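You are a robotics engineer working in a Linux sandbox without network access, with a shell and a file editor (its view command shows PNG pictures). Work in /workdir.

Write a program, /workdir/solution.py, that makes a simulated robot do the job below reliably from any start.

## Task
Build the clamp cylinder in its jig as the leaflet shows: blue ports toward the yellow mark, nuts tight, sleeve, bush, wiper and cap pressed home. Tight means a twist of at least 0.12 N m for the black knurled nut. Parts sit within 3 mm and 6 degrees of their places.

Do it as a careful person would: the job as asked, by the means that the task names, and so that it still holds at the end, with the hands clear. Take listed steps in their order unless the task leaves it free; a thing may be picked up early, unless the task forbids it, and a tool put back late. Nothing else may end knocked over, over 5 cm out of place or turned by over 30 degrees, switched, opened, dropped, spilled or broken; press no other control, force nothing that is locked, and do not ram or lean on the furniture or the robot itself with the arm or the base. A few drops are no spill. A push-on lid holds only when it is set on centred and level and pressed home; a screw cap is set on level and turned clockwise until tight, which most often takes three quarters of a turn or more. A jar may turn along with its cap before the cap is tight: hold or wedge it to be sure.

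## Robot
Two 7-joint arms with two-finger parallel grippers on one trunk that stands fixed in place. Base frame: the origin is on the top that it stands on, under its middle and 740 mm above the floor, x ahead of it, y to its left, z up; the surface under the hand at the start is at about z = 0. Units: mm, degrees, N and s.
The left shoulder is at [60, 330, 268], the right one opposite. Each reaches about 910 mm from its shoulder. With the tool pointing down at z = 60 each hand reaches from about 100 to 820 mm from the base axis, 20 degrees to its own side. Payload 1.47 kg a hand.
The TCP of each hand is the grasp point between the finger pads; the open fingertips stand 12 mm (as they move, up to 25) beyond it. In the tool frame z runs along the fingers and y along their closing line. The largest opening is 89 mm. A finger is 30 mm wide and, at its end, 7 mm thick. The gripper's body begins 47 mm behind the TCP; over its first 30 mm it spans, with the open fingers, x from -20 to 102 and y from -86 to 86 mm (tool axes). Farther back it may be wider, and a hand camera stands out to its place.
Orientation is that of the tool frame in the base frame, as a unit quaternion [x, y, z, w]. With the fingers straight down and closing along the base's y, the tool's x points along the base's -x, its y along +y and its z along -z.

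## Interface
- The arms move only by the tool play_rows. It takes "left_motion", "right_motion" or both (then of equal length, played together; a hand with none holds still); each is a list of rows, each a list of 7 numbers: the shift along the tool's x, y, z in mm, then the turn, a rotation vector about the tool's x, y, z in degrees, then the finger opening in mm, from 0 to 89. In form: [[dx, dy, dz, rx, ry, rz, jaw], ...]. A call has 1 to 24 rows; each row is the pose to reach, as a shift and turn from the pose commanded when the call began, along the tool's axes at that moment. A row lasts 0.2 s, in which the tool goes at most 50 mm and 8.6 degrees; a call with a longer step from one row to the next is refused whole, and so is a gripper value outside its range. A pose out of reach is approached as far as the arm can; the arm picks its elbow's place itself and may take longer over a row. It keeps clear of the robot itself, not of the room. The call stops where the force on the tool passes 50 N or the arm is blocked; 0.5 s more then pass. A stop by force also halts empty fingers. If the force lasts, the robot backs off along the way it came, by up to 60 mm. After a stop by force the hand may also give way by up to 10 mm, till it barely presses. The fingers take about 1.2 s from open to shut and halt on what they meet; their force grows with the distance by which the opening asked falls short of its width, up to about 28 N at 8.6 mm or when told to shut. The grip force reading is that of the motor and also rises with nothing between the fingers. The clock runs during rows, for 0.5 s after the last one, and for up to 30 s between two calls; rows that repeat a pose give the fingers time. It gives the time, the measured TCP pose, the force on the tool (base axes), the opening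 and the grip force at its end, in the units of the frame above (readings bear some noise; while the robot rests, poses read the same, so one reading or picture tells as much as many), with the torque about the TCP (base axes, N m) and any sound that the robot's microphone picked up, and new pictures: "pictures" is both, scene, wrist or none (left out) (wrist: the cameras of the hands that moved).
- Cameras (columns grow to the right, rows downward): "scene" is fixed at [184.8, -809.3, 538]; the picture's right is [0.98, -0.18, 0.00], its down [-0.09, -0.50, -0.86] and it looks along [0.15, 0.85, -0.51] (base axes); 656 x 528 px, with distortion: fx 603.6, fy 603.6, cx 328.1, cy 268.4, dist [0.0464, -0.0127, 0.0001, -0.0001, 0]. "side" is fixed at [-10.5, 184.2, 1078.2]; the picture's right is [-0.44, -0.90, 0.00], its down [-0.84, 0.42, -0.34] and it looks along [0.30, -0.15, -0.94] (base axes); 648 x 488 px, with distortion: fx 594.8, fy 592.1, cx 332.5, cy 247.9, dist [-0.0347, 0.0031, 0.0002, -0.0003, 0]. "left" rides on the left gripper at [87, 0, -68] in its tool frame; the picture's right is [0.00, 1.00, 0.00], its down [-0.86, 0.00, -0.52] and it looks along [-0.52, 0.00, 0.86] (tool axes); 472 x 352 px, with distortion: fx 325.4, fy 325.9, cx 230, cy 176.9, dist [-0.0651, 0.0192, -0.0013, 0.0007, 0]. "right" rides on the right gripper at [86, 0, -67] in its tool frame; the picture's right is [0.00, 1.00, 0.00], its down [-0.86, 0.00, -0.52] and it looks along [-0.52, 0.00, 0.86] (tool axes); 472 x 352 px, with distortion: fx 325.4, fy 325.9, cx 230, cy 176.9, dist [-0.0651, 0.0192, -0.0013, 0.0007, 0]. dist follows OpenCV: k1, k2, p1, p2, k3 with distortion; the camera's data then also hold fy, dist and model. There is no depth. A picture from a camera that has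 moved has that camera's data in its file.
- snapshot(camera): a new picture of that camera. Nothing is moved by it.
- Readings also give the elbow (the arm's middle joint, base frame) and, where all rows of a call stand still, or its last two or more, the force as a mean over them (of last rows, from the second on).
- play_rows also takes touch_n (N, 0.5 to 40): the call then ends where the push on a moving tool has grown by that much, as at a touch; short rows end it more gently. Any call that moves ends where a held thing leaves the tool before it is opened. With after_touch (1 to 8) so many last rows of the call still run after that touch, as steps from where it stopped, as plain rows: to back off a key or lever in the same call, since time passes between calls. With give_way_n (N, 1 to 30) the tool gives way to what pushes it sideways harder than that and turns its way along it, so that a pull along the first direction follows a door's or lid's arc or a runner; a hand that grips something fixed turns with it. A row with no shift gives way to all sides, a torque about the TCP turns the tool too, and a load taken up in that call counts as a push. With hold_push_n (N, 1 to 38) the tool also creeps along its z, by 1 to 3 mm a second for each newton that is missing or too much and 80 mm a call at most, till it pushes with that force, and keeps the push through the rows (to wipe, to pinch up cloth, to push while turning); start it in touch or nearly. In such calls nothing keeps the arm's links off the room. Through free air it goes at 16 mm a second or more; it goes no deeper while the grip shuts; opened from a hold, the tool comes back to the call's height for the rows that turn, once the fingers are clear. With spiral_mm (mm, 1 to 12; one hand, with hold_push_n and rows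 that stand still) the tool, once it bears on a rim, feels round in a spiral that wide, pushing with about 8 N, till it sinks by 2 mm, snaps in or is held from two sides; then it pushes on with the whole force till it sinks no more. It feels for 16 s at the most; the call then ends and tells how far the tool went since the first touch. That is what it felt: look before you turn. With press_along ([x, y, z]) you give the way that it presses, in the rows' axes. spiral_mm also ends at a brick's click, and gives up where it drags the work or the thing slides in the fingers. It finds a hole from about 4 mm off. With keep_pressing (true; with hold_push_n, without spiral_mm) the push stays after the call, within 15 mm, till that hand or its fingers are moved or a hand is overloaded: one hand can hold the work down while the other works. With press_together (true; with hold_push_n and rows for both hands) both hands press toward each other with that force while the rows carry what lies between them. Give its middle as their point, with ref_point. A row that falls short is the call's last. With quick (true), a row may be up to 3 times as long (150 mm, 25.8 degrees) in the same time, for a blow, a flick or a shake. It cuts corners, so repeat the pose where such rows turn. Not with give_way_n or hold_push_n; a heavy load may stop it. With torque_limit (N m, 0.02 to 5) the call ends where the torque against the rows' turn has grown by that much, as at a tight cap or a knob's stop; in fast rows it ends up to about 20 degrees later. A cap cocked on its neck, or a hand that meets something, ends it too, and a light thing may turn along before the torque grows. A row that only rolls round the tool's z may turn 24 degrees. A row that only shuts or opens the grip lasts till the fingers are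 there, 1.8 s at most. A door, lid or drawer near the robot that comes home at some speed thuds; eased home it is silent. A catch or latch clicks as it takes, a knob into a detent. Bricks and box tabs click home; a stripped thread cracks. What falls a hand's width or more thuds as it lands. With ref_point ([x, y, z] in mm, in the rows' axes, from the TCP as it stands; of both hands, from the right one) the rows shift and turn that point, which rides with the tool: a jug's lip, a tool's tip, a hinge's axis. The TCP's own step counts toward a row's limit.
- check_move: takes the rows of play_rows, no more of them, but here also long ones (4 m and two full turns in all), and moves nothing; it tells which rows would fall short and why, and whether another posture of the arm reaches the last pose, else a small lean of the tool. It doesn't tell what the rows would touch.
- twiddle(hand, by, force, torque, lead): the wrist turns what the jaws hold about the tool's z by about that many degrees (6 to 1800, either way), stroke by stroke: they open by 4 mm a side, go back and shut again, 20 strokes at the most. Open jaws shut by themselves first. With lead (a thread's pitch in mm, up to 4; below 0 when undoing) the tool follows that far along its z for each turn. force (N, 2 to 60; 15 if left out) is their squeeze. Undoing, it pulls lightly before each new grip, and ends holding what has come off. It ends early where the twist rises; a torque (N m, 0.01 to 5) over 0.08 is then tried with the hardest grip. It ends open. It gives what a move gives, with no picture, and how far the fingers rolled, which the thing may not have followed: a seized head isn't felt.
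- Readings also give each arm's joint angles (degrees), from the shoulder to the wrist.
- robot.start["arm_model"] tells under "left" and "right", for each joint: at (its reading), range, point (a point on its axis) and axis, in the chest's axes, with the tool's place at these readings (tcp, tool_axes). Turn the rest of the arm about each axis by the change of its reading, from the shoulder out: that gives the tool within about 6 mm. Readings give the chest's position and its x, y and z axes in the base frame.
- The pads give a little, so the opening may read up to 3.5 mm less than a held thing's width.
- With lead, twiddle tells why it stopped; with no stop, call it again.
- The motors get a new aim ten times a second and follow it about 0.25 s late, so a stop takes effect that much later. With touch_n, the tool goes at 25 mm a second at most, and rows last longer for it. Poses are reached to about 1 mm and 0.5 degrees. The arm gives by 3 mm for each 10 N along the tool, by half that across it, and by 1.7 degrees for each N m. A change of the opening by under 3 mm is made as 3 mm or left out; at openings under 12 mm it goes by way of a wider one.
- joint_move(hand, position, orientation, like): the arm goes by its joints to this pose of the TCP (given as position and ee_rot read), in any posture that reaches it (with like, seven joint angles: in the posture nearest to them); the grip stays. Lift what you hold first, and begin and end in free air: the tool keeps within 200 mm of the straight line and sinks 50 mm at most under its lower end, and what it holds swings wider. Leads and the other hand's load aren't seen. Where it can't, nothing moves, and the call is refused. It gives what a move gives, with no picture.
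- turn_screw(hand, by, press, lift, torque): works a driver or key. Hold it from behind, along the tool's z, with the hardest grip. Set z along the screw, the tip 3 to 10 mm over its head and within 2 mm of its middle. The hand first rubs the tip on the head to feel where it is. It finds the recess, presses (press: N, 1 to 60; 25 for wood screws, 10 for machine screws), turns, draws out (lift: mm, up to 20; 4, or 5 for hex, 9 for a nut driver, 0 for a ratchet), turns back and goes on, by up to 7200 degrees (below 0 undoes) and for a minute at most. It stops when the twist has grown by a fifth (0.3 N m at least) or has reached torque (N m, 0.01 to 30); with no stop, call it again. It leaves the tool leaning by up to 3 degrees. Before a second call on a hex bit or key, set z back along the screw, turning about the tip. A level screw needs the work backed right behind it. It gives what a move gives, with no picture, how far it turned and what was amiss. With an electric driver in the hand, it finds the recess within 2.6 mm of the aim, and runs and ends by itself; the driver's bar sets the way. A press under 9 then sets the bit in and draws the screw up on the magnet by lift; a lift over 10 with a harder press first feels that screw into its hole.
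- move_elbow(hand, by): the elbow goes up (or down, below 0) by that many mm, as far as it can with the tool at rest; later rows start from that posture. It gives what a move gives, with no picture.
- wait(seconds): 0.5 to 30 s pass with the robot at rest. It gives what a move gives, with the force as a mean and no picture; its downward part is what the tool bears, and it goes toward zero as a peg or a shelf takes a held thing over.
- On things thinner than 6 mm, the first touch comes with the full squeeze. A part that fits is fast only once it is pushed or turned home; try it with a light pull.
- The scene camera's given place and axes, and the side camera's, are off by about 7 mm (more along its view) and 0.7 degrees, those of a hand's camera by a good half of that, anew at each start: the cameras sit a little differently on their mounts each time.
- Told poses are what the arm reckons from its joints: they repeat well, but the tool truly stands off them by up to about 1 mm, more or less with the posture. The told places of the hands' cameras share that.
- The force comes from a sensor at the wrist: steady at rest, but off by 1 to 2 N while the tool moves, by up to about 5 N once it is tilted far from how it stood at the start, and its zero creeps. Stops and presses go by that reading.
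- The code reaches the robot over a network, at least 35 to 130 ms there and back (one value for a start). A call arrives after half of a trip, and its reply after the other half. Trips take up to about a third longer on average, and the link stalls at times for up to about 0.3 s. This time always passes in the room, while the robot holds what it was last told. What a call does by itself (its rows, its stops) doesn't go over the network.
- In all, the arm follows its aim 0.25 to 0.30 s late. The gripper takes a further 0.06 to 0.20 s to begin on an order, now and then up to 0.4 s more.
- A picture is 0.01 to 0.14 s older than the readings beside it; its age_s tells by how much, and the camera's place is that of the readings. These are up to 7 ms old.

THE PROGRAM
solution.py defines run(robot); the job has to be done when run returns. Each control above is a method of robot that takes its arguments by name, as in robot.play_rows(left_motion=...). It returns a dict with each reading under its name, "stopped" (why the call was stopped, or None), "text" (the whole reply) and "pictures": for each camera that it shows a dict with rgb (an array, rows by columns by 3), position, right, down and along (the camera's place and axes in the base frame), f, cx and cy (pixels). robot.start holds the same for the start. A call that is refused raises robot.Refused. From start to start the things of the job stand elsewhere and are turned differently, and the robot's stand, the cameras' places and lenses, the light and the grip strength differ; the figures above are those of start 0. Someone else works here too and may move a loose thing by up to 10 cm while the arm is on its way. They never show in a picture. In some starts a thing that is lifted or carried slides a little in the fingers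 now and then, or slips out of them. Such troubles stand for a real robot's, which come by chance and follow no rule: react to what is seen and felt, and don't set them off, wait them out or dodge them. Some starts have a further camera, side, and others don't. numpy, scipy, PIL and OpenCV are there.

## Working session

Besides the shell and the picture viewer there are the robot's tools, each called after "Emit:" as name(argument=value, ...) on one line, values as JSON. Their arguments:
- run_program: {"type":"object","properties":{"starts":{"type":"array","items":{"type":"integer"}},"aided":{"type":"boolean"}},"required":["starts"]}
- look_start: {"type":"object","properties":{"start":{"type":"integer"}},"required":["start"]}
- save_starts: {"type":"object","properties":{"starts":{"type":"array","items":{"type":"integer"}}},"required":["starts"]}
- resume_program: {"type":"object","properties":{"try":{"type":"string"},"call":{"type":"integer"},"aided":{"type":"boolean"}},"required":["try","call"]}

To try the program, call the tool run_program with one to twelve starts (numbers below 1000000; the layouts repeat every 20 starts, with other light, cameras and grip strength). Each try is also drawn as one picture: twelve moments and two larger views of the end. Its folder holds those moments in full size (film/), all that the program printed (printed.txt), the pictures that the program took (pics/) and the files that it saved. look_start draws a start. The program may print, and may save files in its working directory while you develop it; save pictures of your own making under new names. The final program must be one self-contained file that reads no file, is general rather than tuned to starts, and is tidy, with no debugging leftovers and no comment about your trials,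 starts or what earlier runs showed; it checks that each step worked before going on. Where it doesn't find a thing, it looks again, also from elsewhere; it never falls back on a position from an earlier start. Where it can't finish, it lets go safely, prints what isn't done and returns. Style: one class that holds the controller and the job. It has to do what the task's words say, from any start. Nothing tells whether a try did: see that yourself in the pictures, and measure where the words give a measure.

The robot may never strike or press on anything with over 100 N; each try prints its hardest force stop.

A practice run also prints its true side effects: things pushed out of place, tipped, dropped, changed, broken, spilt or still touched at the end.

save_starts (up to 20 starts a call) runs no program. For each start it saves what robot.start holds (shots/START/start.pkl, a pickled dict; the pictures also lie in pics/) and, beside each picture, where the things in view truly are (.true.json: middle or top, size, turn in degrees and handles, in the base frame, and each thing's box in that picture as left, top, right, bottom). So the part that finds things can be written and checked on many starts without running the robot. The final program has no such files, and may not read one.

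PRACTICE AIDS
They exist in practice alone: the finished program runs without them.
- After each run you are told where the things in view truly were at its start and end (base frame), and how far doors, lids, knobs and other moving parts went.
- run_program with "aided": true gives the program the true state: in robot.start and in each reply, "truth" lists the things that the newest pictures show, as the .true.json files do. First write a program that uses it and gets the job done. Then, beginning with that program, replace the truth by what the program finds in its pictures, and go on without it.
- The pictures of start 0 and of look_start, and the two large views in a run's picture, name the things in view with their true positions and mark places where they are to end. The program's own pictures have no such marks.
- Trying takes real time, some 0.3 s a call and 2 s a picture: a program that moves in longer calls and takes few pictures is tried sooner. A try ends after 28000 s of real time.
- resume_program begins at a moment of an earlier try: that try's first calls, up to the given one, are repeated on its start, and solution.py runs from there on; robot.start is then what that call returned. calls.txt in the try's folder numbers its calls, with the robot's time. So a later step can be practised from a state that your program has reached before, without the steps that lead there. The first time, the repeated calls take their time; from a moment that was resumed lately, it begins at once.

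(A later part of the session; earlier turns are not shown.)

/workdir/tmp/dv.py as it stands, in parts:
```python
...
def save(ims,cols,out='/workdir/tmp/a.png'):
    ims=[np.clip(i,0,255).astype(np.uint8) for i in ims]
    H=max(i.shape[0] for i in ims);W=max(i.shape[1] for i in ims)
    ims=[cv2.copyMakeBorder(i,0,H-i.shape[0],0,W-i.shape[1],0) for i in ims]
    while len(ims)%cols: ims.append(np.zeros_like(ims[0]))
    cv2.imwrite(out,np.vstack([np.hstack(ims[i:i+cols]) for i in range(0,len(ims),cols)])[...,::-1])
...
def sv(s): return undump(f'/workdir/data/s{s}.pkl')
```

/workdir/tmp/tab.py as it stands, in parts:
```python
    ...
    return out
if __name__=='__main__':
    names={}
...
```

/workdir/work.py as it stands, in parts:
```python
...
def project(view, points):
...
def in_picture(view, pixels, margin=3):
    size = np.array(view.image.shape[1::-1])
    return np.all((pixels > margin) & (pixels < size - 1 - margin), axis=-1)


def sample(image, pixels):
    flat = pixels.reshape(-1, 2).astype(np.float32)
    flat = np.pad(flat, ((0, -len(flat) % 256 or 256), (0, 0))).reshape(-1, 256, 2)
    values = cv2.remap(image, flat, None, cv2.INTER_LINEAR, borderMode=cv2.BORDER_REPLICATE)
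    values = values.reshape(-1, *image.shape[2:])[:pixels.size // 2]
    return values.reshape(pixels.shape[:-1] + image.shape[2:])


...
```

```bash
cd /workdir && cat src/35_fit.py src/40_jig.py src/60_class.py
```

```text
def fit(views, bodies, position, axes, spread, reaches=(6, 3, 2), least=8.0):
    """The pose at which the bodies' outlines best match the pictures' edges.

    `spread` tells how far the guess may be off: along x, y and z, and in turns about them.
    """
    spread = np.maximum(np.array(spread, float), 1e-3)

    def pose(x):
        return position + x[:3], Rotation.from_rotvec(x[3:], degrees=True).as_matrix() @ axes

    def errors(x, matches, scale):
        shape = placed(bodies, *pose(x * spread))
        return np.concatenate([soften(edge_errors(view, shape, match), scale)
                               for view, match in zip(views, matches)] + [x])

    x = np.zeros(6)
    for reach in reaches:
        matches = [match_edges(view, placed(bodies, *pose(x * spread)), reach, least) for view in views]
        x = least_squares(errors, x, args=(matches, max(0.5, reach / 5)), max_nfev=6).x
    shape = placed(bodies, *pose(x * spread))
    close = sum(np.sum(np.abs(edge_errors(view, shape, match)) < 0.9) for view, match in zip(views, matches))
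    seen = sum(match.seen for match in matches)
    position, axes = pose(x * spread)
    return Record(position=position, axes=axes, match=close / (seen + 5), seen=seen,
                  tilt=math.degrees(math.acos(np.clip(axes[2, 2], -1, 1))))


def turned(*profile, count=40):
    """A convex body of revolution from (radius, height) pairs."""
    return np.vstack([circle(radius, z, count) for radius, z in profile])


def disc(radius, low, high, chamfer=0.0):
    return turned((radius - chamfer, low), (radius, low + chamfer), (radius, high - chamfer),
                  (radius - chamfer, high))


# ---------------------------------------------------------------- the jig

def jig_bodies():
    """Convex pieces of the jig round its middle, the label toward -x, each with its contrast."""
    bodies = [(box((-75, 60), (-70, 70), (0, JIG_TOP)), DARKER),
              (box((-70.5, -48.5), (-35, 35), (JIG_TOP, JIG_TOP + 0.2)), (0.4, 0.6, 0))]
    profile = ((29.6, JIG_TOP), (40, JIG_TOP), (40, 22), (31.5, 22), (29.6, 17))
    for quarter in range(4):
        for side in (-18.1, 18.1):
            block = np.array([[x, side + y, z] for x, z in profile for y in (-6.6, 6.6)])
            bodies.append((block @ turn_z(90 * quarter).T, (0, 0.6, 0.4)))
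    return bodies


def jig_likeness(view, middle, yaw):
    """The share of the jig's colour pattern that a view shows at this place."""
    blocks = np.array([body[body[:, 2] == 22].mean(0) for body, _ in jig_bodies()[2:]])
    plate = np.vstack([box((-60, -25, 0, 25), (-60, 60), [JIG_TOP]), box([52], (-30, 0, 30), [JIG_TOP]),
                       box((-12, 0, 12), (-12, 0, 12), [JIG_TOP])])
    label = box((-67.5, -51.5), (-30, -15, 0, 15, 30), [JIG_TOP])
    shares = []
    for points, colour in ((blocks, "cream"), (plate, "maroon"), (label, "yellow")):
        pixels = project(view, points @ turn_z(yaw).T + at_height(middle, 0))
        shares.append(np.mean(colour_mask(sample(view.image, pixels), colour) & in_picture(view, pixels)))
    return 0.3 * shares[0] + 0.5 * shares[1] + 0.2 * shares[2]


def spot_jig(view):
    """(likeness, middle, yaw) of the best match of the jig in a view, found from its label."""
    best = (0.0, None, None)
    yellow = cv2.morphologyEx(colour_mask(view.image, "yellow").astype(np.uint8), cv2.MORPH_CLOSE,
                              np.ones((3, 3), np.uint8))
    for pixels in blobs(yellow, 25):
        points = back_project(view, pixels, JIG_TOP)[:, :2]
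        centre, size, angle = cv2.minAreaRect(points.astype(np.float32))
        if not (45 < max(size) < 90 and 12 < min(size) < 40 and np.hypot(*centre) < 1000):
            continue
        across = angle + (90 if size[0] > size[1] else 0)
        for yaw in across + np.array([-4, 0, 4, 176, 180, 184]):
            middle = at_height(centre, 0) + 59.5 * heading(yaw)
            best = max(best, (jig_likeness(view, middle, yaw), middle, wrap(yaw)), key=lambda b: b[0])
    return best


def jig_edges(view, jig):
    """The jig's edges in one view, found round its rough place; None where it hardly shows."""
    tops = np.vstack([box((32.5, 39), (side - 5, side, side + 5), [22]) @ turn_z(90 * quarter).T
                      for quarter in range(4) for side in (-18.1, 18.1)])
    middles = jig.middle + box(np.arange(-20, 21, 2), np.arange(-20, 21, 2), [0])
    guesses = []
    for yaw in jig.yaw + np.arange(-6, 7, 2):
        green = sample(view.image, project(view, middles[:, None] + tops @ turn_z(yaw).T))[..., 1].mean(1)
        guesses.append((green.max(), middles[green.argmax()], yaw))
    _, middle, yaw = max(guesses, key=lambda guess: guess[0])
    if jig_likeness(view, middle, yaw) < 0.6:
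        return None
    found = fit([view], jig_bodies(), middle, turn_z(yaw), (3, 3, 8, 1, 1, 2), (5, 3, 2), 12)
    if found.match < 0.45:
        return None
    return match_edges(view, placed(jig_bodies(), found.position, found.axes), 2, 12)


def calibrate(views, jig):
    """A hand camera's mounting error and the jig's place, from the edges of the jig and the fingers."""
    hand_views = [in_tool_frame(view) for view in views[:6]]
    sightings = [(view, jig_edges(view, jig)) for view in views]
    jig_views = [view for view, edges in sightings if edges]
    if len(jig_views) < 2:
        raise Unfinished("the jig could not be measured")
    fingers, pieces = finger_bodies(views[0].opening), jig_bodies()
    guess = np.r_[np.zeros(6), jig.middle[:2], jig.yaw, np.zeros(3 * len(jig_views))]
    spread = np.r_[5, 5, 8, 1.5, 1.5, 1.5, 20, 20, 20, np.full(3 * len(jig_views), 0.5)]

    def arrange(x):
        for view in hand_views + jig_views:
            remount(view, x)
        for view, stray in zip(jig_views, x[9:].reshape(-1, 3)):
            view.origin = view.origin + stray
        bodies = placed(pieces, at_height(x[6:8], 0), turn_z(x[8]))
        return [(view, bodies) for view in jig_views] + [(view, fingers) for view in hand_views]

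    def errors(x, matches, scale):
        edges = [soften(edge_errors(view, bodies, match), scale) * 12 / math.sqrt(len(match.first) + 20)
                 for (view, bodies), match in zip(arrange(x), matches)]
        return np.concatenate(edges + [(x - guess) / spread])

    jig_matches = [edges for _, edges in sightings if edges]
    x = least_squares(errors, guess, args=(jig_matches, 10.0), max_nfev=8).x
    for reach in (16, 8, 4, 2, 2):
        arrange(x)
        matches = [match_edges(view, fingers, reach, 20, ignore_fingers=False) for view in hand_views]
        x = least_squares(errors, x, args=(jig_matches + matches, max(0.4, reach / 6)), max_nfev=8).x
    for view in views:
        remount(view, x)
    return x[:6], at_height(x[6:8], 0), x[8]


class Unfinished(Exception):
    """A step that could not be done."""


class CylinderBuilder:
    """The controller of both arms, and the job."""

    def __init__(self, robot):
        self.robot = robot
        self.state = dict(robot.start)
        self.arms = {hand: self.arm_model(hand) for hand in HANDS}
        self.aim = {hand: self.pose(hand) for hand in HANDS}
        self.jaw = dict.fromkeys(HANDS, OPEN)
        self.parked = set()
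        self.mount = {hand: np.zeros(6) for hand in HANDS}
        self.balance = {}
        self.jig = None

    def arm_model(self, hand):
        model = self.robot.start["arm_model"][hand]
        return Record(at=np.array(model["at"]), range=np.array(model["range"]),
                      point=np.array(model["point"]), axis=np.array([unit(a) for a in model["axis"]]),
                      tcp=np.array(model["tcp"]), tool=np.array(model["tool_axes"]).T,
                      chest=np.array(self.robot.start["chest position"]))

    # ------------------------------------------------------------ readings

    def call(self, control, **arguments):
        reply = getattr(self.robot, control)(**arguments)
        self.state.update(reply)
        return reply

    def pose(self, hand):
        return (np.array(self.state[f"{hand}_position"], float),
                Rotation.from_quat(self.state[f"{hand}_ee_rot"]).as_matrix())

    def force(self, hand):
        return np.array(self.state[f"{hand}_force"], float)

    def opening(self, hand):
        return self.state[f"{hand}_grip_width"]

    # ------------------------------------------------------------ motion

    def play(self, hand, poses, **options):
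        """Takes the tool through the poses; tells whether it got to the last one."""
        for first in range(0, len(poses), 24):
            batch = poses[first:first + 24]
            origin, axes = self.aim[hand]
            rows = [[*(axes.T @ (p - origin)).tolist(),
                     *Rotation.from_matrix(axes.T @ r).as_rotvec(degrees=True).tolist(), self.jaw[hand]]
                    for p, r in batch]
            reply = self.call("play_rows", **{f"{hand}_motion": rows}, **options)
            position, reached = self.pose(hand)
            miss = Rotation.from_matrix(reached.T @ batch[-1][1]).magnitude()
            slack = 6 + np.linalg.norm(self.force(hand))
            if reply["stopped"] or np.linalg.norm(position - batch[-1][0]) > slack or miss > 0.07:
                self.aim[hand] = (position, batch[-1][1] if miss < 0.015 else reached)
                return False
            self.aim[hand] = batch[-1]
        return True

    def move(self, hand, position=None, axes=None, step=40.0, **options):
        """A straight move, `step` mm to the row."""
        start, start_axes = self.aim[hand]
        shift = np.zeros(3) if position is None else np.asarray(position, float) - start
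        turn = np.zeros(3) if axes is None else Rotation.from_matrix(start_axes.T @ axes).as_rotvec()
        count = max(1, math.ceil(np.linalg.norm(shift) / step), math.ceil(np.linalg.norm(turn) / 0.14))
        shares = np.arange(1, count + 1) / count
        return self.play(hand, [(start + s * shift, start_axes @ Rotation.from_rotvec(s * turn).as_matrix())
                                for s in shares], **options)

    def shift(self, hand, by, **options):
        return self.move(hand, self.aim[hand][0] + by, **options)

    def feel(self, hand, position, limit=4.0, step=4.0):
        """A slow move that ends at a touch; tells whether the way was free."""
        rest = self.force(hand)
        for _ in range(6):
            if self.move(hand, position, step=step, touch_n=limit):
                return np.linalg.norm(self.force(hand) - rest) < limit + 1
            if not self.state["stopped"]:
                break
            self.shift(hand, min(1.0, np.linalg.norm(position - self.aim[hand][0]))
                       * unit(position - self.aim[hand][0]))
            if np.linalg.norm(self.force(hand) - rest) > min(0.5 * limit, 2.0):
                break
        return False

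    def grip(self, hand, opening):
        self.jaw[hand] = float(np.clip(opening, 0, OPEN))
        self.move(hand)

    def swing(self, hand, position, axes, posture):
        """A move by the joints through free air; tells whether the arm got there."""
        other = HANDS[1 - HANDS.index(hand)]
        if other not in self.parked:
            self.park(other)
        self.parked.discard(hand)
        return self.joint_move(hand, position, axes, posture)

    def joint_move(self, hand, position, axes, posture):
        try:
            self.call("joint_move", hand=hand, position=np.asarray(position, float).tolist(),
                      orientation=Rotation.from_matrix(axes).as_quat().tolist(), like=posture.tolist())
        except self.robot.Refused:
            return False
        arrived = np.linalg.norm(self.pose(hand)[0] - position) < 5
        self.aim[hand] = (np.asarray(position, float), axes) if arrived else self.pose(hand)
        return arrived

    def rise(self, hand, height):
        position = self.aim[hand][0]
        if position[2] < height - 1:
            self.move(hand, at_height(position, height))

    def park(self, hand):
        """Takes a hand out of the way, high up at its own side."""
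        self.rise(hand, 250)
        arm = self.arms[hand]
        side = np.sign(arm.point[0, 1])
        for azimuth in (50, 30, 70, 10):
            position = at_height(arm.point[0], 330) + 320 * heading(side * azimuth)
            axes = tool_axes(side * (azimuth + 60))
            angles, _, _ = inverse_kinematics(arm, position[None], axes[None])
            if self.joint_move(hand, position, axes, angles[0]):
                break
        self.parked.add(hand)

    # ------------------------------------------------------------ looking

    def view_of(self, picture, camera):
        """A picture, colour-balanced and with its camera's true place."""
        view = make_view(picture, camera)
        colour = bench_colour(view)
        if colour is not None:
            tint = self.balance.get(camera, WOOD / colour)
            self.balance[camera] = (tint * WOOD.sum() / (tint @ colour)).astype(np.float32)
        view.image *= self.balance.get(camera, 1.0)
        if camera in HANDS:
            view.tool, view.opening = self.pose(camera), self.opening(camera)
            view.told_origin = view.tool[0] + view.tool[1] @ CAMERA_PLACE
            remount(view, self.mount[camera])
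        view.blocked = finger_mask(view)
        return view

    def look(self, camera):
        return self.view_of(self.robot.snapshot(camera=camera)["pictures"][camera], camera)

    def look_at(self, point, distance, hands=HANDS, leans=(31, 15, 0, -15), yaws=None):
        """A picture of the point from about that far, by whichever hand and turn suits best."""
        options = []
        for hand in hands:
            turns = [(yaw, lean) for yaw in (range(0, 360, 15) if yaws is None else yaws) for lean in leans]
            frames = np.array([tool_axes(*turn) for turn in turns])
            positions = point - frames @ (CAMERA_PLACE + distance * CAMERA_AIM)
            angles, costs, _ = inverse_kinematics(self.arms[hand], positions, frames)
            now = np.array(self.state[f"{hand}_joint angles"])
            costs += np.abs(angles - now).max(1) / 300 + 0.3 * (hand in self.parked)
            costs += [abs(lean - leans[0]) / 40 for _, lean in turns]
            options += [(cost, hand, *rest) for cost, *rest in zip(costs, positions, frames, angles)
                        if np.isfinite(cost)]
        for _, hand, position, axes, posture in sorted(options, key=lambda o: o[0])[:12]:
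            if self.swing(hand, position, axes, posture):
                return self.look(hand)
        return None

    def find_jig(self):
        """The jig's rough place, from the pictures of the start or else by searching the bench."""
        sightings = [spot_jig(self.view_of(picture, camera))
                     for camera, picture in self.robot.start["pictures"].items()]
        places = [(380, 100), (380, -150), (380, 350), (600, 0), (380, -400), (200, 0)]
        while True:
            likeness, middle, yaw = max(sightings, key=lambda s: s[0])
            if likeness > 0.6:
                view = self.look_at(at_height(middle, JIG_TOP), 380)
                likeness, middle, yaw = spot_jig(view) if view else (0, None, None)
                if likeness > 0.7:
                    self.jig = Record(middle=middle, yaw=yaw)
                    return view
            if not places:
                raise Unfinished("the jig was not found")
            view = self.look_at(at_height(places.pop(0), 0), 430)
            sightings = [spot_jig(view) if view else (0, None, None)]

    def on_jig(self, x, y, z=0.0):
        """A point given in the jig's own axes; the yellow mark lies toward its -x."""
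        return self.jig.middle + turn_z(self.jig.yaw) @ [x, y, z]

    def survey(self):
        """Pictures of the whole bench round the jig, and closer ones of the jig by each hand."""
        views = [self.find_jig()]
        spots = [self.on_jig(x, y) for x in (-140, 110) for y in (-340, -115, 115, 340)]
        for hand in sorted(HANDS, key=lambda h: h in self.parked):
            shoulder, other = (self.arms[h].point[0] for h in (hand, HANDS[1 - HANDS.index(hand)]))
            base_yaw = bearing(self.jig.middle - shoulder) + np.sign(shoulder[1]) * 95
            for turn, lean, distance in ((-45, 0, 290), (0, 31, 280), (45, 10, 290)):
                views.append(self.look_at(self.on_jig(-10, 0, JIG_TOP), distance, [hand], (lean, lean - 10),
                                          base_yaw + turn + np.array([0, 10, -10])))
            own = [spot for spot in spots if apart(spot, shoulder) <= apart(spot, other)]
            for spot in sorted(own, key=lambda s: abs(s[1] - self.jig.middle[1])):
                views.append(self.look_at(spot, 420, [hand]) or self.look_at(spot, 520))
        views = [view for view in views if view]
        found = [calibrate([view for view in views if view.camera == hand], self.jig) for hand in HANDS]
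        self.mount = {hand: mount for hand, (mount, _, _) in zip(HANDS, found)}
        self.jig_by = {hand: middle for hand, (_, middle, _) in zip(HANDS, found)}
        self.jig = Record(middle=(found[0][1] + found[1][1]) / 2, yaw=(found[0][2] + found[1][2]) / 2)
        return views
```

```bash
cd /workdir && cat devaid.py && cat tmp/dv.py && ls tmp data
```

```text
import pickle, time, sys
def dump(name,obj):
    def slim(v):
        if isinstance(v,Record) and hasattr(v,'image'):
            v=Record(**vars(v)); v.scale=max(1,v.image.max()/255); v.image=cv2.imencode('.png',(v.image/v.scale).round().astype(np.uint8))[1]; del v.blocked
        elif isinstance(v,(list,tuple)): v=[slim(x) for x in v]
        elif isinstance(v,dict): v={k:slim(x) for k,x in v.items()}
        return v
    pickle.dump(slim(obj),open(name+'.pkl','wb'))
def show(b,h,tag=''):
    l=b.state; p,R=b.pose(h)
    print(tag,'t',l['time'],p,'e',(p-b.aim[h][0]).round(1),'F',l[h+'_force'],'T',l[h+'_ft_torque'],'w',l[h+'_grip_width'],'g',l[h+'_grasp_force'],(l['stopped'] or '')[:60], l.get('sound',''))
def undump(path):
    def fat(v):
        if isinstance(v,Record) and hasattr(v,'image'):
            v.image=v.image.astype(np.float32) if v.image.ndim==3 else cv2.imdecode(v.image,1).astype(np.float32)*np.float32(v.scale)
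            if not hasattr(v,'blocked'): v.blocked=finger_mask(v)
        elif isinstance(v,(list,tuple)): v=[fat(x) for x in v]
        elif isinstance(v,dict): v={k:fat(x) for k,x in v.items()}
        return v
    return fat(pickle.load(open(path,'rb')))
np.set_printoptions(precision=1,suppress=True,linewidth=200)
def checkpoint(b,name):
    d={k:v for k,v in vars(b).items() if k not in('robot',) and not callable(v)}
    d['state']={k:v for k,v in d['state'].items() if k!='pictures'}
    dump('cp_'+name,d); print('CP',name,b.state['time'])
def restore(robot,path,cls=None):
    cls=cls or CylinderBuilder
    b=cls.__new__(cls); vars(b).update(undump(path)); b.robot=robot; b.state.update(robot.start); return b
class Aid:
    """truth helper"""
    def __init__(s,b): s.b=b; s.known={}; s.take(b.robot.start.get('truth',[]))
    def take(s,l):
        d={}
        for t in l: d.setdefault(t['name'],[]).append(t)
        s.known.update(d)
    def refresh(s,cam='side'): s.take(s.b.robot.snapshot(camera=cam).get('truth',[]))
    def __call__(s,word,k=0):
        n=[n for n in s.known if word in n][0]; return s.known[n][k]
    def say(s,*words,cam='side'):
        s.refresh(cam)
        for w in words:
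            for n in s.known:
                if w in n:
                    for t in s.known[n]: print('  T',n,t['centre'],'yaw',t['yaw'],'tilt',t['tilt'],t['foot_top_z'])
def best(b,hand,*stations):
    """stations: lists of (pos,axes) of equal length; returns index and postures"""
    cost=0; ang=[]
    for st in stations:
        a,c,_=inverse_kinematics(b.arms[hand],np.array([p for p,_ in st],float),np.array([r for _,r in st])); cost=cost+c; ang.append(a)
    k=int(np.argmin(cost)); return k,[a[k] for a in ang],cost[k]
def goto(b,hand,p,R,like=None):
    a,c,_=inverse_kinematics(b.arms[hand],np.array([p],float),R[None],None if like is None else [like])
    ok=b.swing(hand,np.array(p,float),R,a[0])
    if not ok:
        try: b.robot.joint_move(hand=hand,position=list(map(float,p)),orientation=Rotation.from_matrix(R).as_quat().tolist(),like=a[0].tolist())
        except b.robot.Refused as e: print('REFUSED',str(e)[:300],np.round(b.state[hand+'_joint angles']),a[0].round())
        m=(np.array(b.state[hand+'_joint angles'])+a[0])/2; _,_,mp,mR=forward_kinematics(b.arms[hand],m[None])
        print('via',mp[0],b.joint_move(hand,at_height(mp[0],max(mp[0][2],260)),mR[0],m))
        ok=b.swing(hand,np.array(p,float),R,a[0])
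    if not ok: raise RuntimeError('GOTO FAILED')
    return ok
class Dev(CylinderBuilder):
    log=[]
    def call(s,control,**k):
        r=super().call(control,**k)
        if 'heard' in r['text']: print('   HEARD',r['time'],[l for l in r['text'].split('\n') if 'heard' in l],r.get('heard'))
        return r
    def look(s,camera,tag=''):
        r=s.robot.snapshot(camera=camera); v=s.view_of(r['pictures'][camera],camera)
        v.truth=r.get('truth'); v.tag=tag; v.time=r.get('time'); s.log.append(v); return v
def extra(b):
    return [l for l in b.state['text'].split('\n') if not l.startswith(('left_','right_','time:','chest','left joints','right joints','truth'))]
import sys,glob; sys.path.insert(0,'/workdir')
import work
from work import *
exec(open('/workdir/devaid.py').read())
np.set_printoptions(precision=2,suppress=True,linewidth=200)
def rect(v,o,ex,ey,half,sc=4,grid=10,gain=1.0):
    hx,hy=(half,half) if np.isscalar(half) else half
    A,B=np.meshgrid(np.arange(-hx,hx,1/sc),np.arange(hy,-hy,-1/sc))
    P=np.array(o,float)+A[...,None]*np.array(ex,float)+B[...,None]*np.array(ey,float)
    uv=project(v,P).astype(np.float32)
    im=np.clip(cv2.remap(v.image,uv[...,0],uv[...,1],cv2.INTER_CUBIC)*gain,0,255).astype(np.uint8)
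    if grid:
        ov=im.copy()
        gx=range(-int(hx//grid)*grid,int(hx)+1,grid); gy=range(-int(hy//grid)*grid,int(hy)+1,grid)
        for g in gx: x=int(round((g+hx)*sc)); cv2.line(ov,(x,0),(x,im.shape[0]),(0,255,255),1)
        for g in gy: y=int(round((hy-g)*sc)); cv2.line(ov,(0,y),(im.shape[1],y),(0,255,255),1)
        im=cv2.addWeighted(im,0.75,ov,0.25,0)
        for g in gx: cv2.putText(im,str(g),(int((g+hx)*sc)-8,10),0,0.35,(255,255,0),1)
        for g in gy: cv2.putText(im,str(g),(0,int((hy-g)*sc)+4),0,0.35,(255,255,0),1)
    return im
def save(ims,cols,out='/workdir/tmp/a.png'):
    ims=[np.clip(i,0,255).astype(np.uint8) for i in ims]
    H=max(i.shape[0] for i in ims);W=max(i.shape[1] for i in ims)
    ims=[cv2.copyMakeBorder(i,0,H-i.shape[0],0,W-i.shape[1],0) for i in ims]
    while len(ims)%cols: ims.append(np.zeros_like(ims[0]))
    cv2.imwrite(out,np.vstack([np.hstack(ims[i:i+cols]) for i in range(0,len(ims),cols)])[...,::-1])
def last(name,k=-1): return undump(sorted(glob.glob(f'/workdir/runs/*/{name}.pkl'))[k])
def draw(v,bodies,sc=3,crop=None,col=(0,255,0),gamma=0.8):
    im=(255*(np.clip(v.image,0,255)/255)**gamma).astype(np.uint8); im=cv2.resize(im,None,fx=sc,fy=sc,interpolation=cv2.INTER_CUBIC)
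    allp=[]
    for c,_ in bodies:
        f,s,sh,n=outline(v,c,2.5); p=project(v,c[f]+sh[:,None]*(c[s]-c[f])); allp.append(p)
        for q in (p+0.5)*sc-0.5: cv2.circle(im,(int(round(q[0])),int(round(q[1]))),0 if sc<3 else 1,col,-1)
    if crop is not None:
        p=np.vstack(allp); lo=np.maximum(p.min(0)-crop,0)*sc; hi=np.maximum(p.max(0)+crop,1)*sc
        im=im[int(lo[1]):int(hi[1]),int(lo[0]):int(hi[0])]
    return im[::-1,::-1] if v.camera in HANDS else im
def sv(s): return undump(f'/workdir/data/s{s}.pkl')
data:
s20.pkl
s21.pkl
s22.pkl
s23.pkl
s24.pkl
s25.pkl
s26.pkl
s27.pkl
s28.pkl
s29.pkl
s30.pkl
s31.pkl
s32.pkl
s33.pkl
s34.pkl
s35.pkl
s36.pkl
s37.pkl
s38.pkl
s39.pkl

tmp:
a.png
a.py
b.png
beside.py
cal.py
cal0.pkl
cal2.py
carry.py
crop.py
dv.py
e1.py
e2.py
exp.py
fcal.py
geo.py
last.sh
lying.py
m0.png
m1.png
m2.png
m3.png
m4.png
m5.png
m6.png
m7.png
m8.png
m9.png
mont.py
recal.py
rect.py
rep.py
tab.py
top0.png
top1.png
vis.py
```

```bash
cd /workdir && cat tmp/lying.py tmp/beside.py; cd tmp; cat > t1.py <<'E'
from dv import *
d=sv(20)
print(d.keys(), len(d['views']), len(d['close']), d['jig'])
for t in d['things']: print({k:v for k,v in t.items() if k not in('box',)})
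save([v.image for v in d['views']],4)
E
python3 t1.py
```

```text
def lying(yaw): return turn_z(yaw)@Rotation.from_euler('y',90,degrees=True).as_matrix()
def fit_lying(views,c,r=8,half=10):
    body=[(cylinder(r,-half,half,24),DARKER)]
    fs=[fit(views,body,np.array(c,float),lying(y),(4,4,0.3,0.1,0.1,25)) for y in range(0,180,30)]
    f=max(fs,key=lambda f:f.match); return f.position,bearing(f.axes[:,2]),f.match
def beside(b,h,az,u0,lean,z,w):
    """TCP pose with the fingertips' back edge u0 from the rod toward az at height z"""
    R=tool_axes(az+180,-lean); J=b.jig_by[h]
    return at_height(J,z)+u0*heading(az)-R@[-15,0,finger_reach(w)],R
dict_keys(['views', 'close', 'things', 'jig', 'jig_by', 'mount', 'arms', 'yaw_left', 'yaw_right']) 15 16 namespace(middle=array([349.92,  49.57,   0.  ]), yaw=np.float64(-0.017816855279068428))
{'name': 'end cover', 'centre': [300.0, 251.0, 59.0], 'size': [58.0, 58.0, 117.0], 'yaw': 146.0, 'tilt': 0, 'foot_top_z': [0.0, 117.0]}
{'name': 'piston rod', 'centre': [589.0, 384.0, 13.0], 'size': [39.0, 39.0, 127.0], 'yaw': 77.0, 'tilt': 97, 'foot_top_z': [-18.0, 44.0]}
{'name': 'black gasket', 'centre': [374.0, 456.0, 28.0], 'size': [52.0, 52.0, 4.0], 'yaw': -101.0, 'tilt': 0, 'foot_top_z': [26.0, 30.0]}
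{'name': 'black gasket', 'centre': [358.0, 374.0, 28.0], 'size': [52.0, 52.0, 4.0], 'yaw': -101.0, 'tilt': 0, 'foot_top_z': [26.0, 30.0]}
{'name': 'blue piston seal', 'centre': [286.0, 474.0, 29.0], 'size': [39.0, 39.0, 6.0], 'yaw': -101.0, 'tilt': 0, 'foot_top_z': [26.0, 32.0]}
{'name': 'white guide ring', 'centre': [270.0, 391.0, 29.0], 'size': [39.0, 39.0, 6.0], 'yaw': -101.0, 'tilt': 0, 'foot_top_z': [26.0, 32.0]}
{'name': 'dark piston plate', 'centre': [463.0, 439.0, 29.0], 'size': [38.0, 38.0, 6.0], 'yaw': -101.0, 'tilt': 0, 'foot_top_z': [26.0, 32.0]}
{'name': 'cylinder barrel', 'centre': [482.0, 125.0, 28.0], 'size': [47.0, 47.0, 56.0], 'yaw': -18.0, 'tilt': 0, 'foot_top_z': [0.0, 56.0]}
{'name': 'rod cover', 'centre': [453.0, -164.0, 14.0], 'size': [58.0, 58.0, 27.0], 'yaw': -77.0, 'tilt': 0, 'foot_top_z': [0.0, 27.0]}
{'name': 'brass cushion sleeve', 'centre': [270.0, -333.0, 7.0], 'size': [20.0, 20.0, 14.0], 'yaw': -102.0, 'tilt': 0, 'foot_top_z': [0.0, 14.0]}
{'name': 'bronze rod bush', 'centre': [318.0, -61.0, 12.0], 'size': [26.0, 26.0, 23.0], 'yaw': 70.0, 'tilt': 0, 'foot_top_z': [0.0, 23.0]}
{'name': 'green wiper ring', 'centre': [320.0, -240.0, 30.0], 'size': [23.0, 23.0, 8.0], 'yaw': -90.0, 'tilt': 0, 'foot_top_z': [26.0, 34.0]}
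{'name': 'red thread cap', 'centre': [195.0, -151.0, 9.0], 'size': [16.0, 16.0, 18.0], 'yaw': 123.0, 'tilt': 0, 'foot_top_z': [0.0, 18.0]}
{'name': 'black knurled nut', 'centre': [408.0, -292.0, 8.0], 'size': [16.0, 16.0, 20.0], 'yaw': -137.0, 'tilt': 90, 'foot_top_z': [0.0, 16.0]}
{'name': 'black knurled nut', 'centre': [506.0, -287.0, 8.0], 'size': [16.0, 16.0, 20.0], 'yaw': -173.0, 'tilt': 90, 'foot_top_z': [0.0, 16.0]}
{'name': 'black knurled nut', 'centre': [220.0, -350.0, 8.0], 'size': [16.0, 16.0, 20.0], 'yaw': 81.0, 'tilt': 90, 'foot_top_z': [0.0, 16.0]}
```

View /workdir/tmp/a.png

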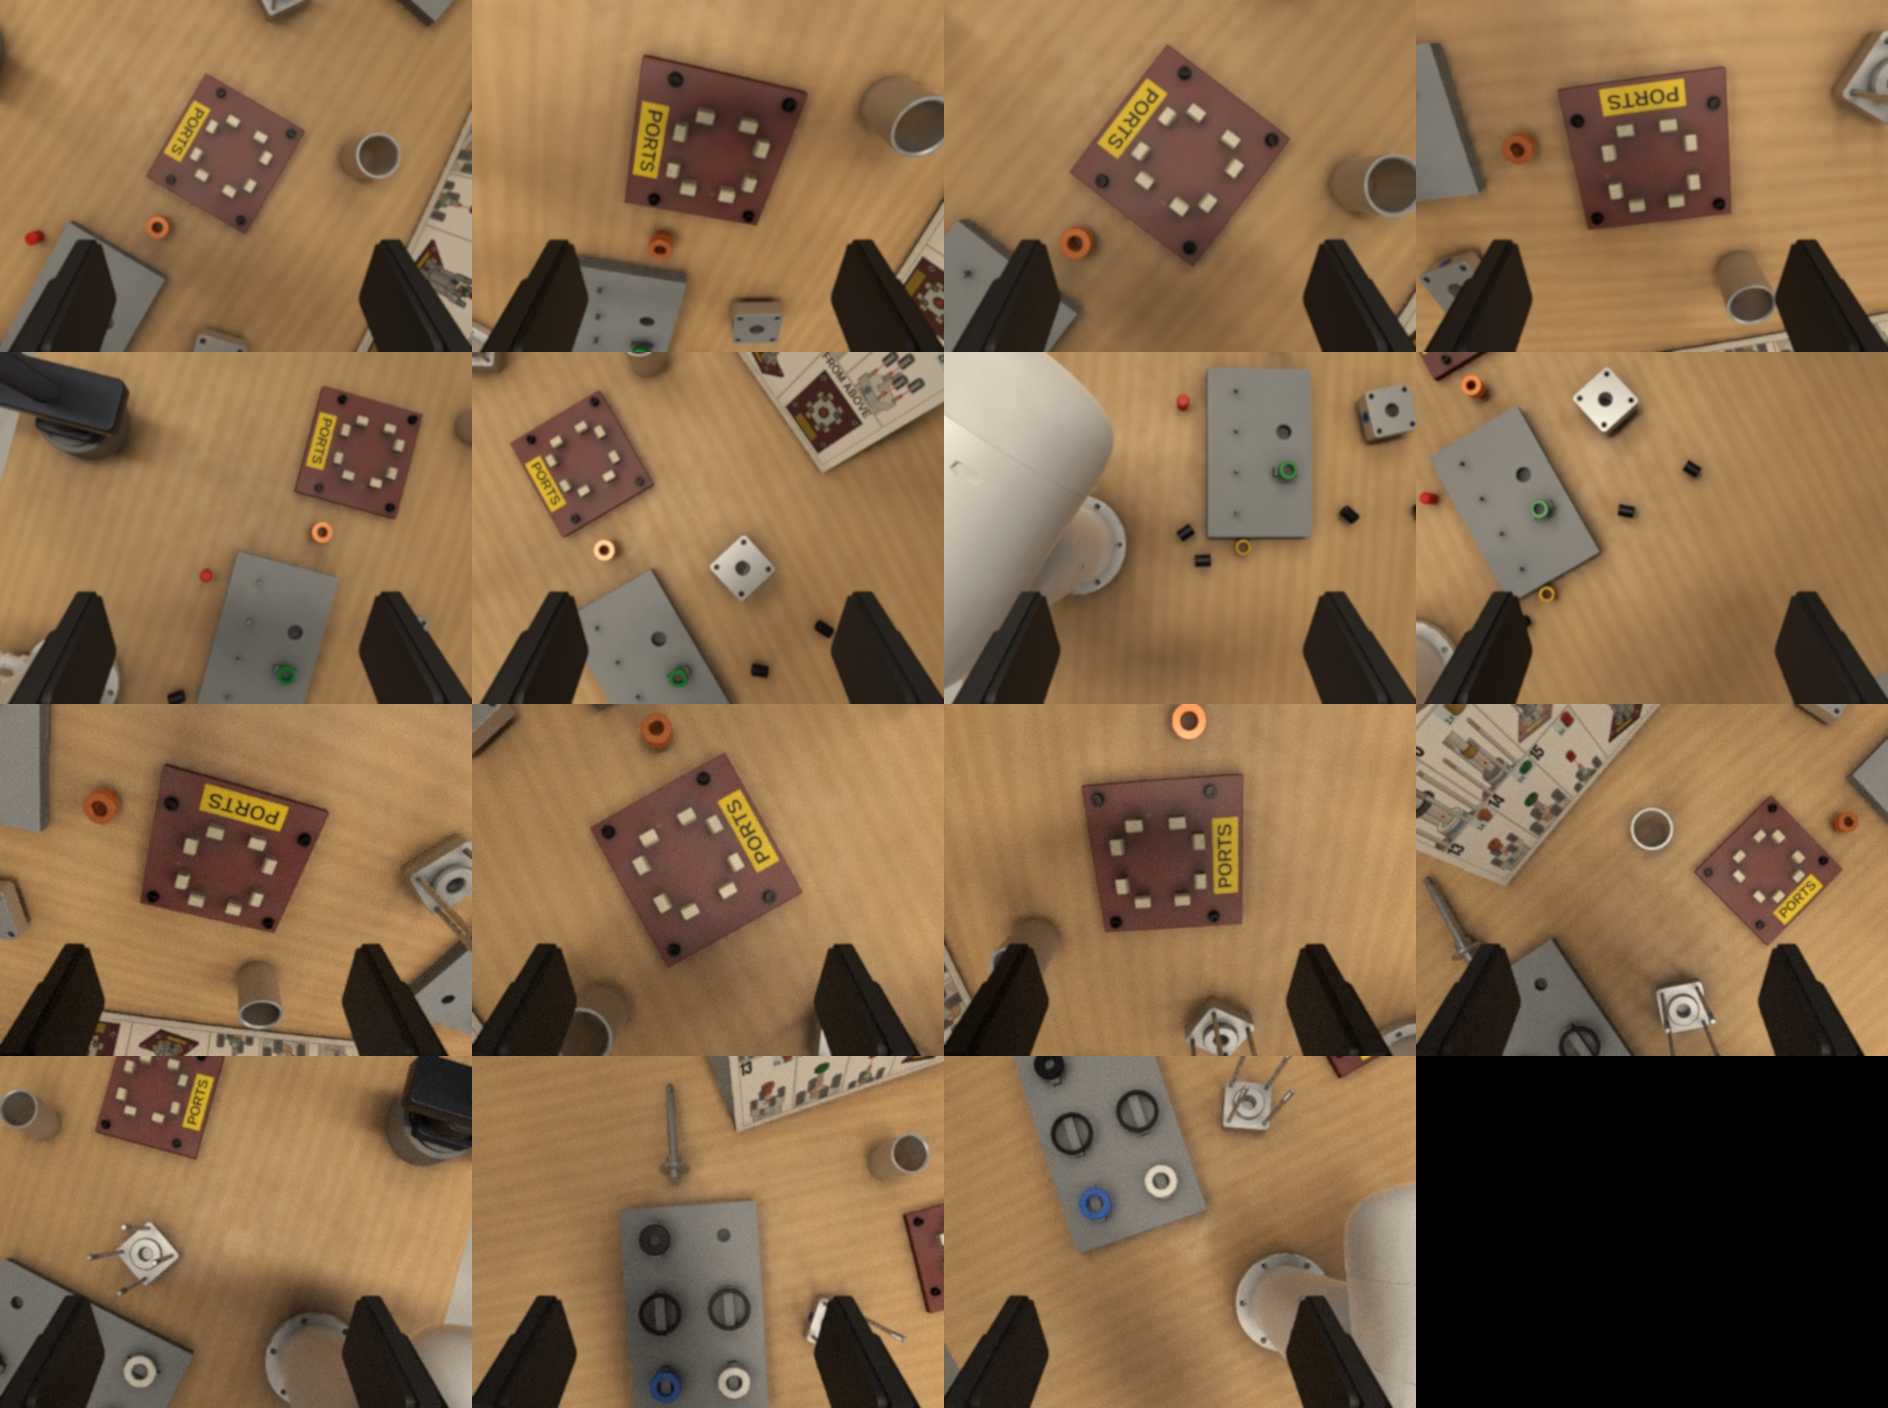

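```bash
cd /workdir/tmp; cat > t2.py <<'E'
from dv import *
def mosaic(views,z=5,res=1.5,xr=(60,860),yr=(-560,680)):
    X,Y=np.meshgrid(np.arange(xr[1],xr[0],-res),np.arange(yr[1],yr[0],-res),indexing='ij')
    P=np.stack([X,Y,np.full_like(X,z)],-1)
    best=np.full(X.shape,-1e9); out=np.zeros(X.shape+(3,),np.float32)
    for v in views:
        px=project(v,P); ok=in_picture(v,px)&(sample(v.blocked,px)==0)
        d=v.origin-P; sc=d[...,2]/np.linalg.norm(d,axis=-1)
        take=ok&(sc>best); best[take]=sc[take]; out[take]=sample(v.image,px)[take]
    return out
if __name__=='__main__':
  for g in range(0,2):
    ims=[]
    for s in range(20+10*g,30+10*g):
        d=sv(s); m=mosaic(d['views'],res=2.0); m=np.ascontiguousarray(np.clip(m,0,255).astype(np.uint8)); cv2.putText(m,str(s),(5,20),0,0.7,(255,255,255),2); ims.append(m)
    save(ims,3,f'top{g}.png')
E
python3 t2.py
```

```text
(no output)
```

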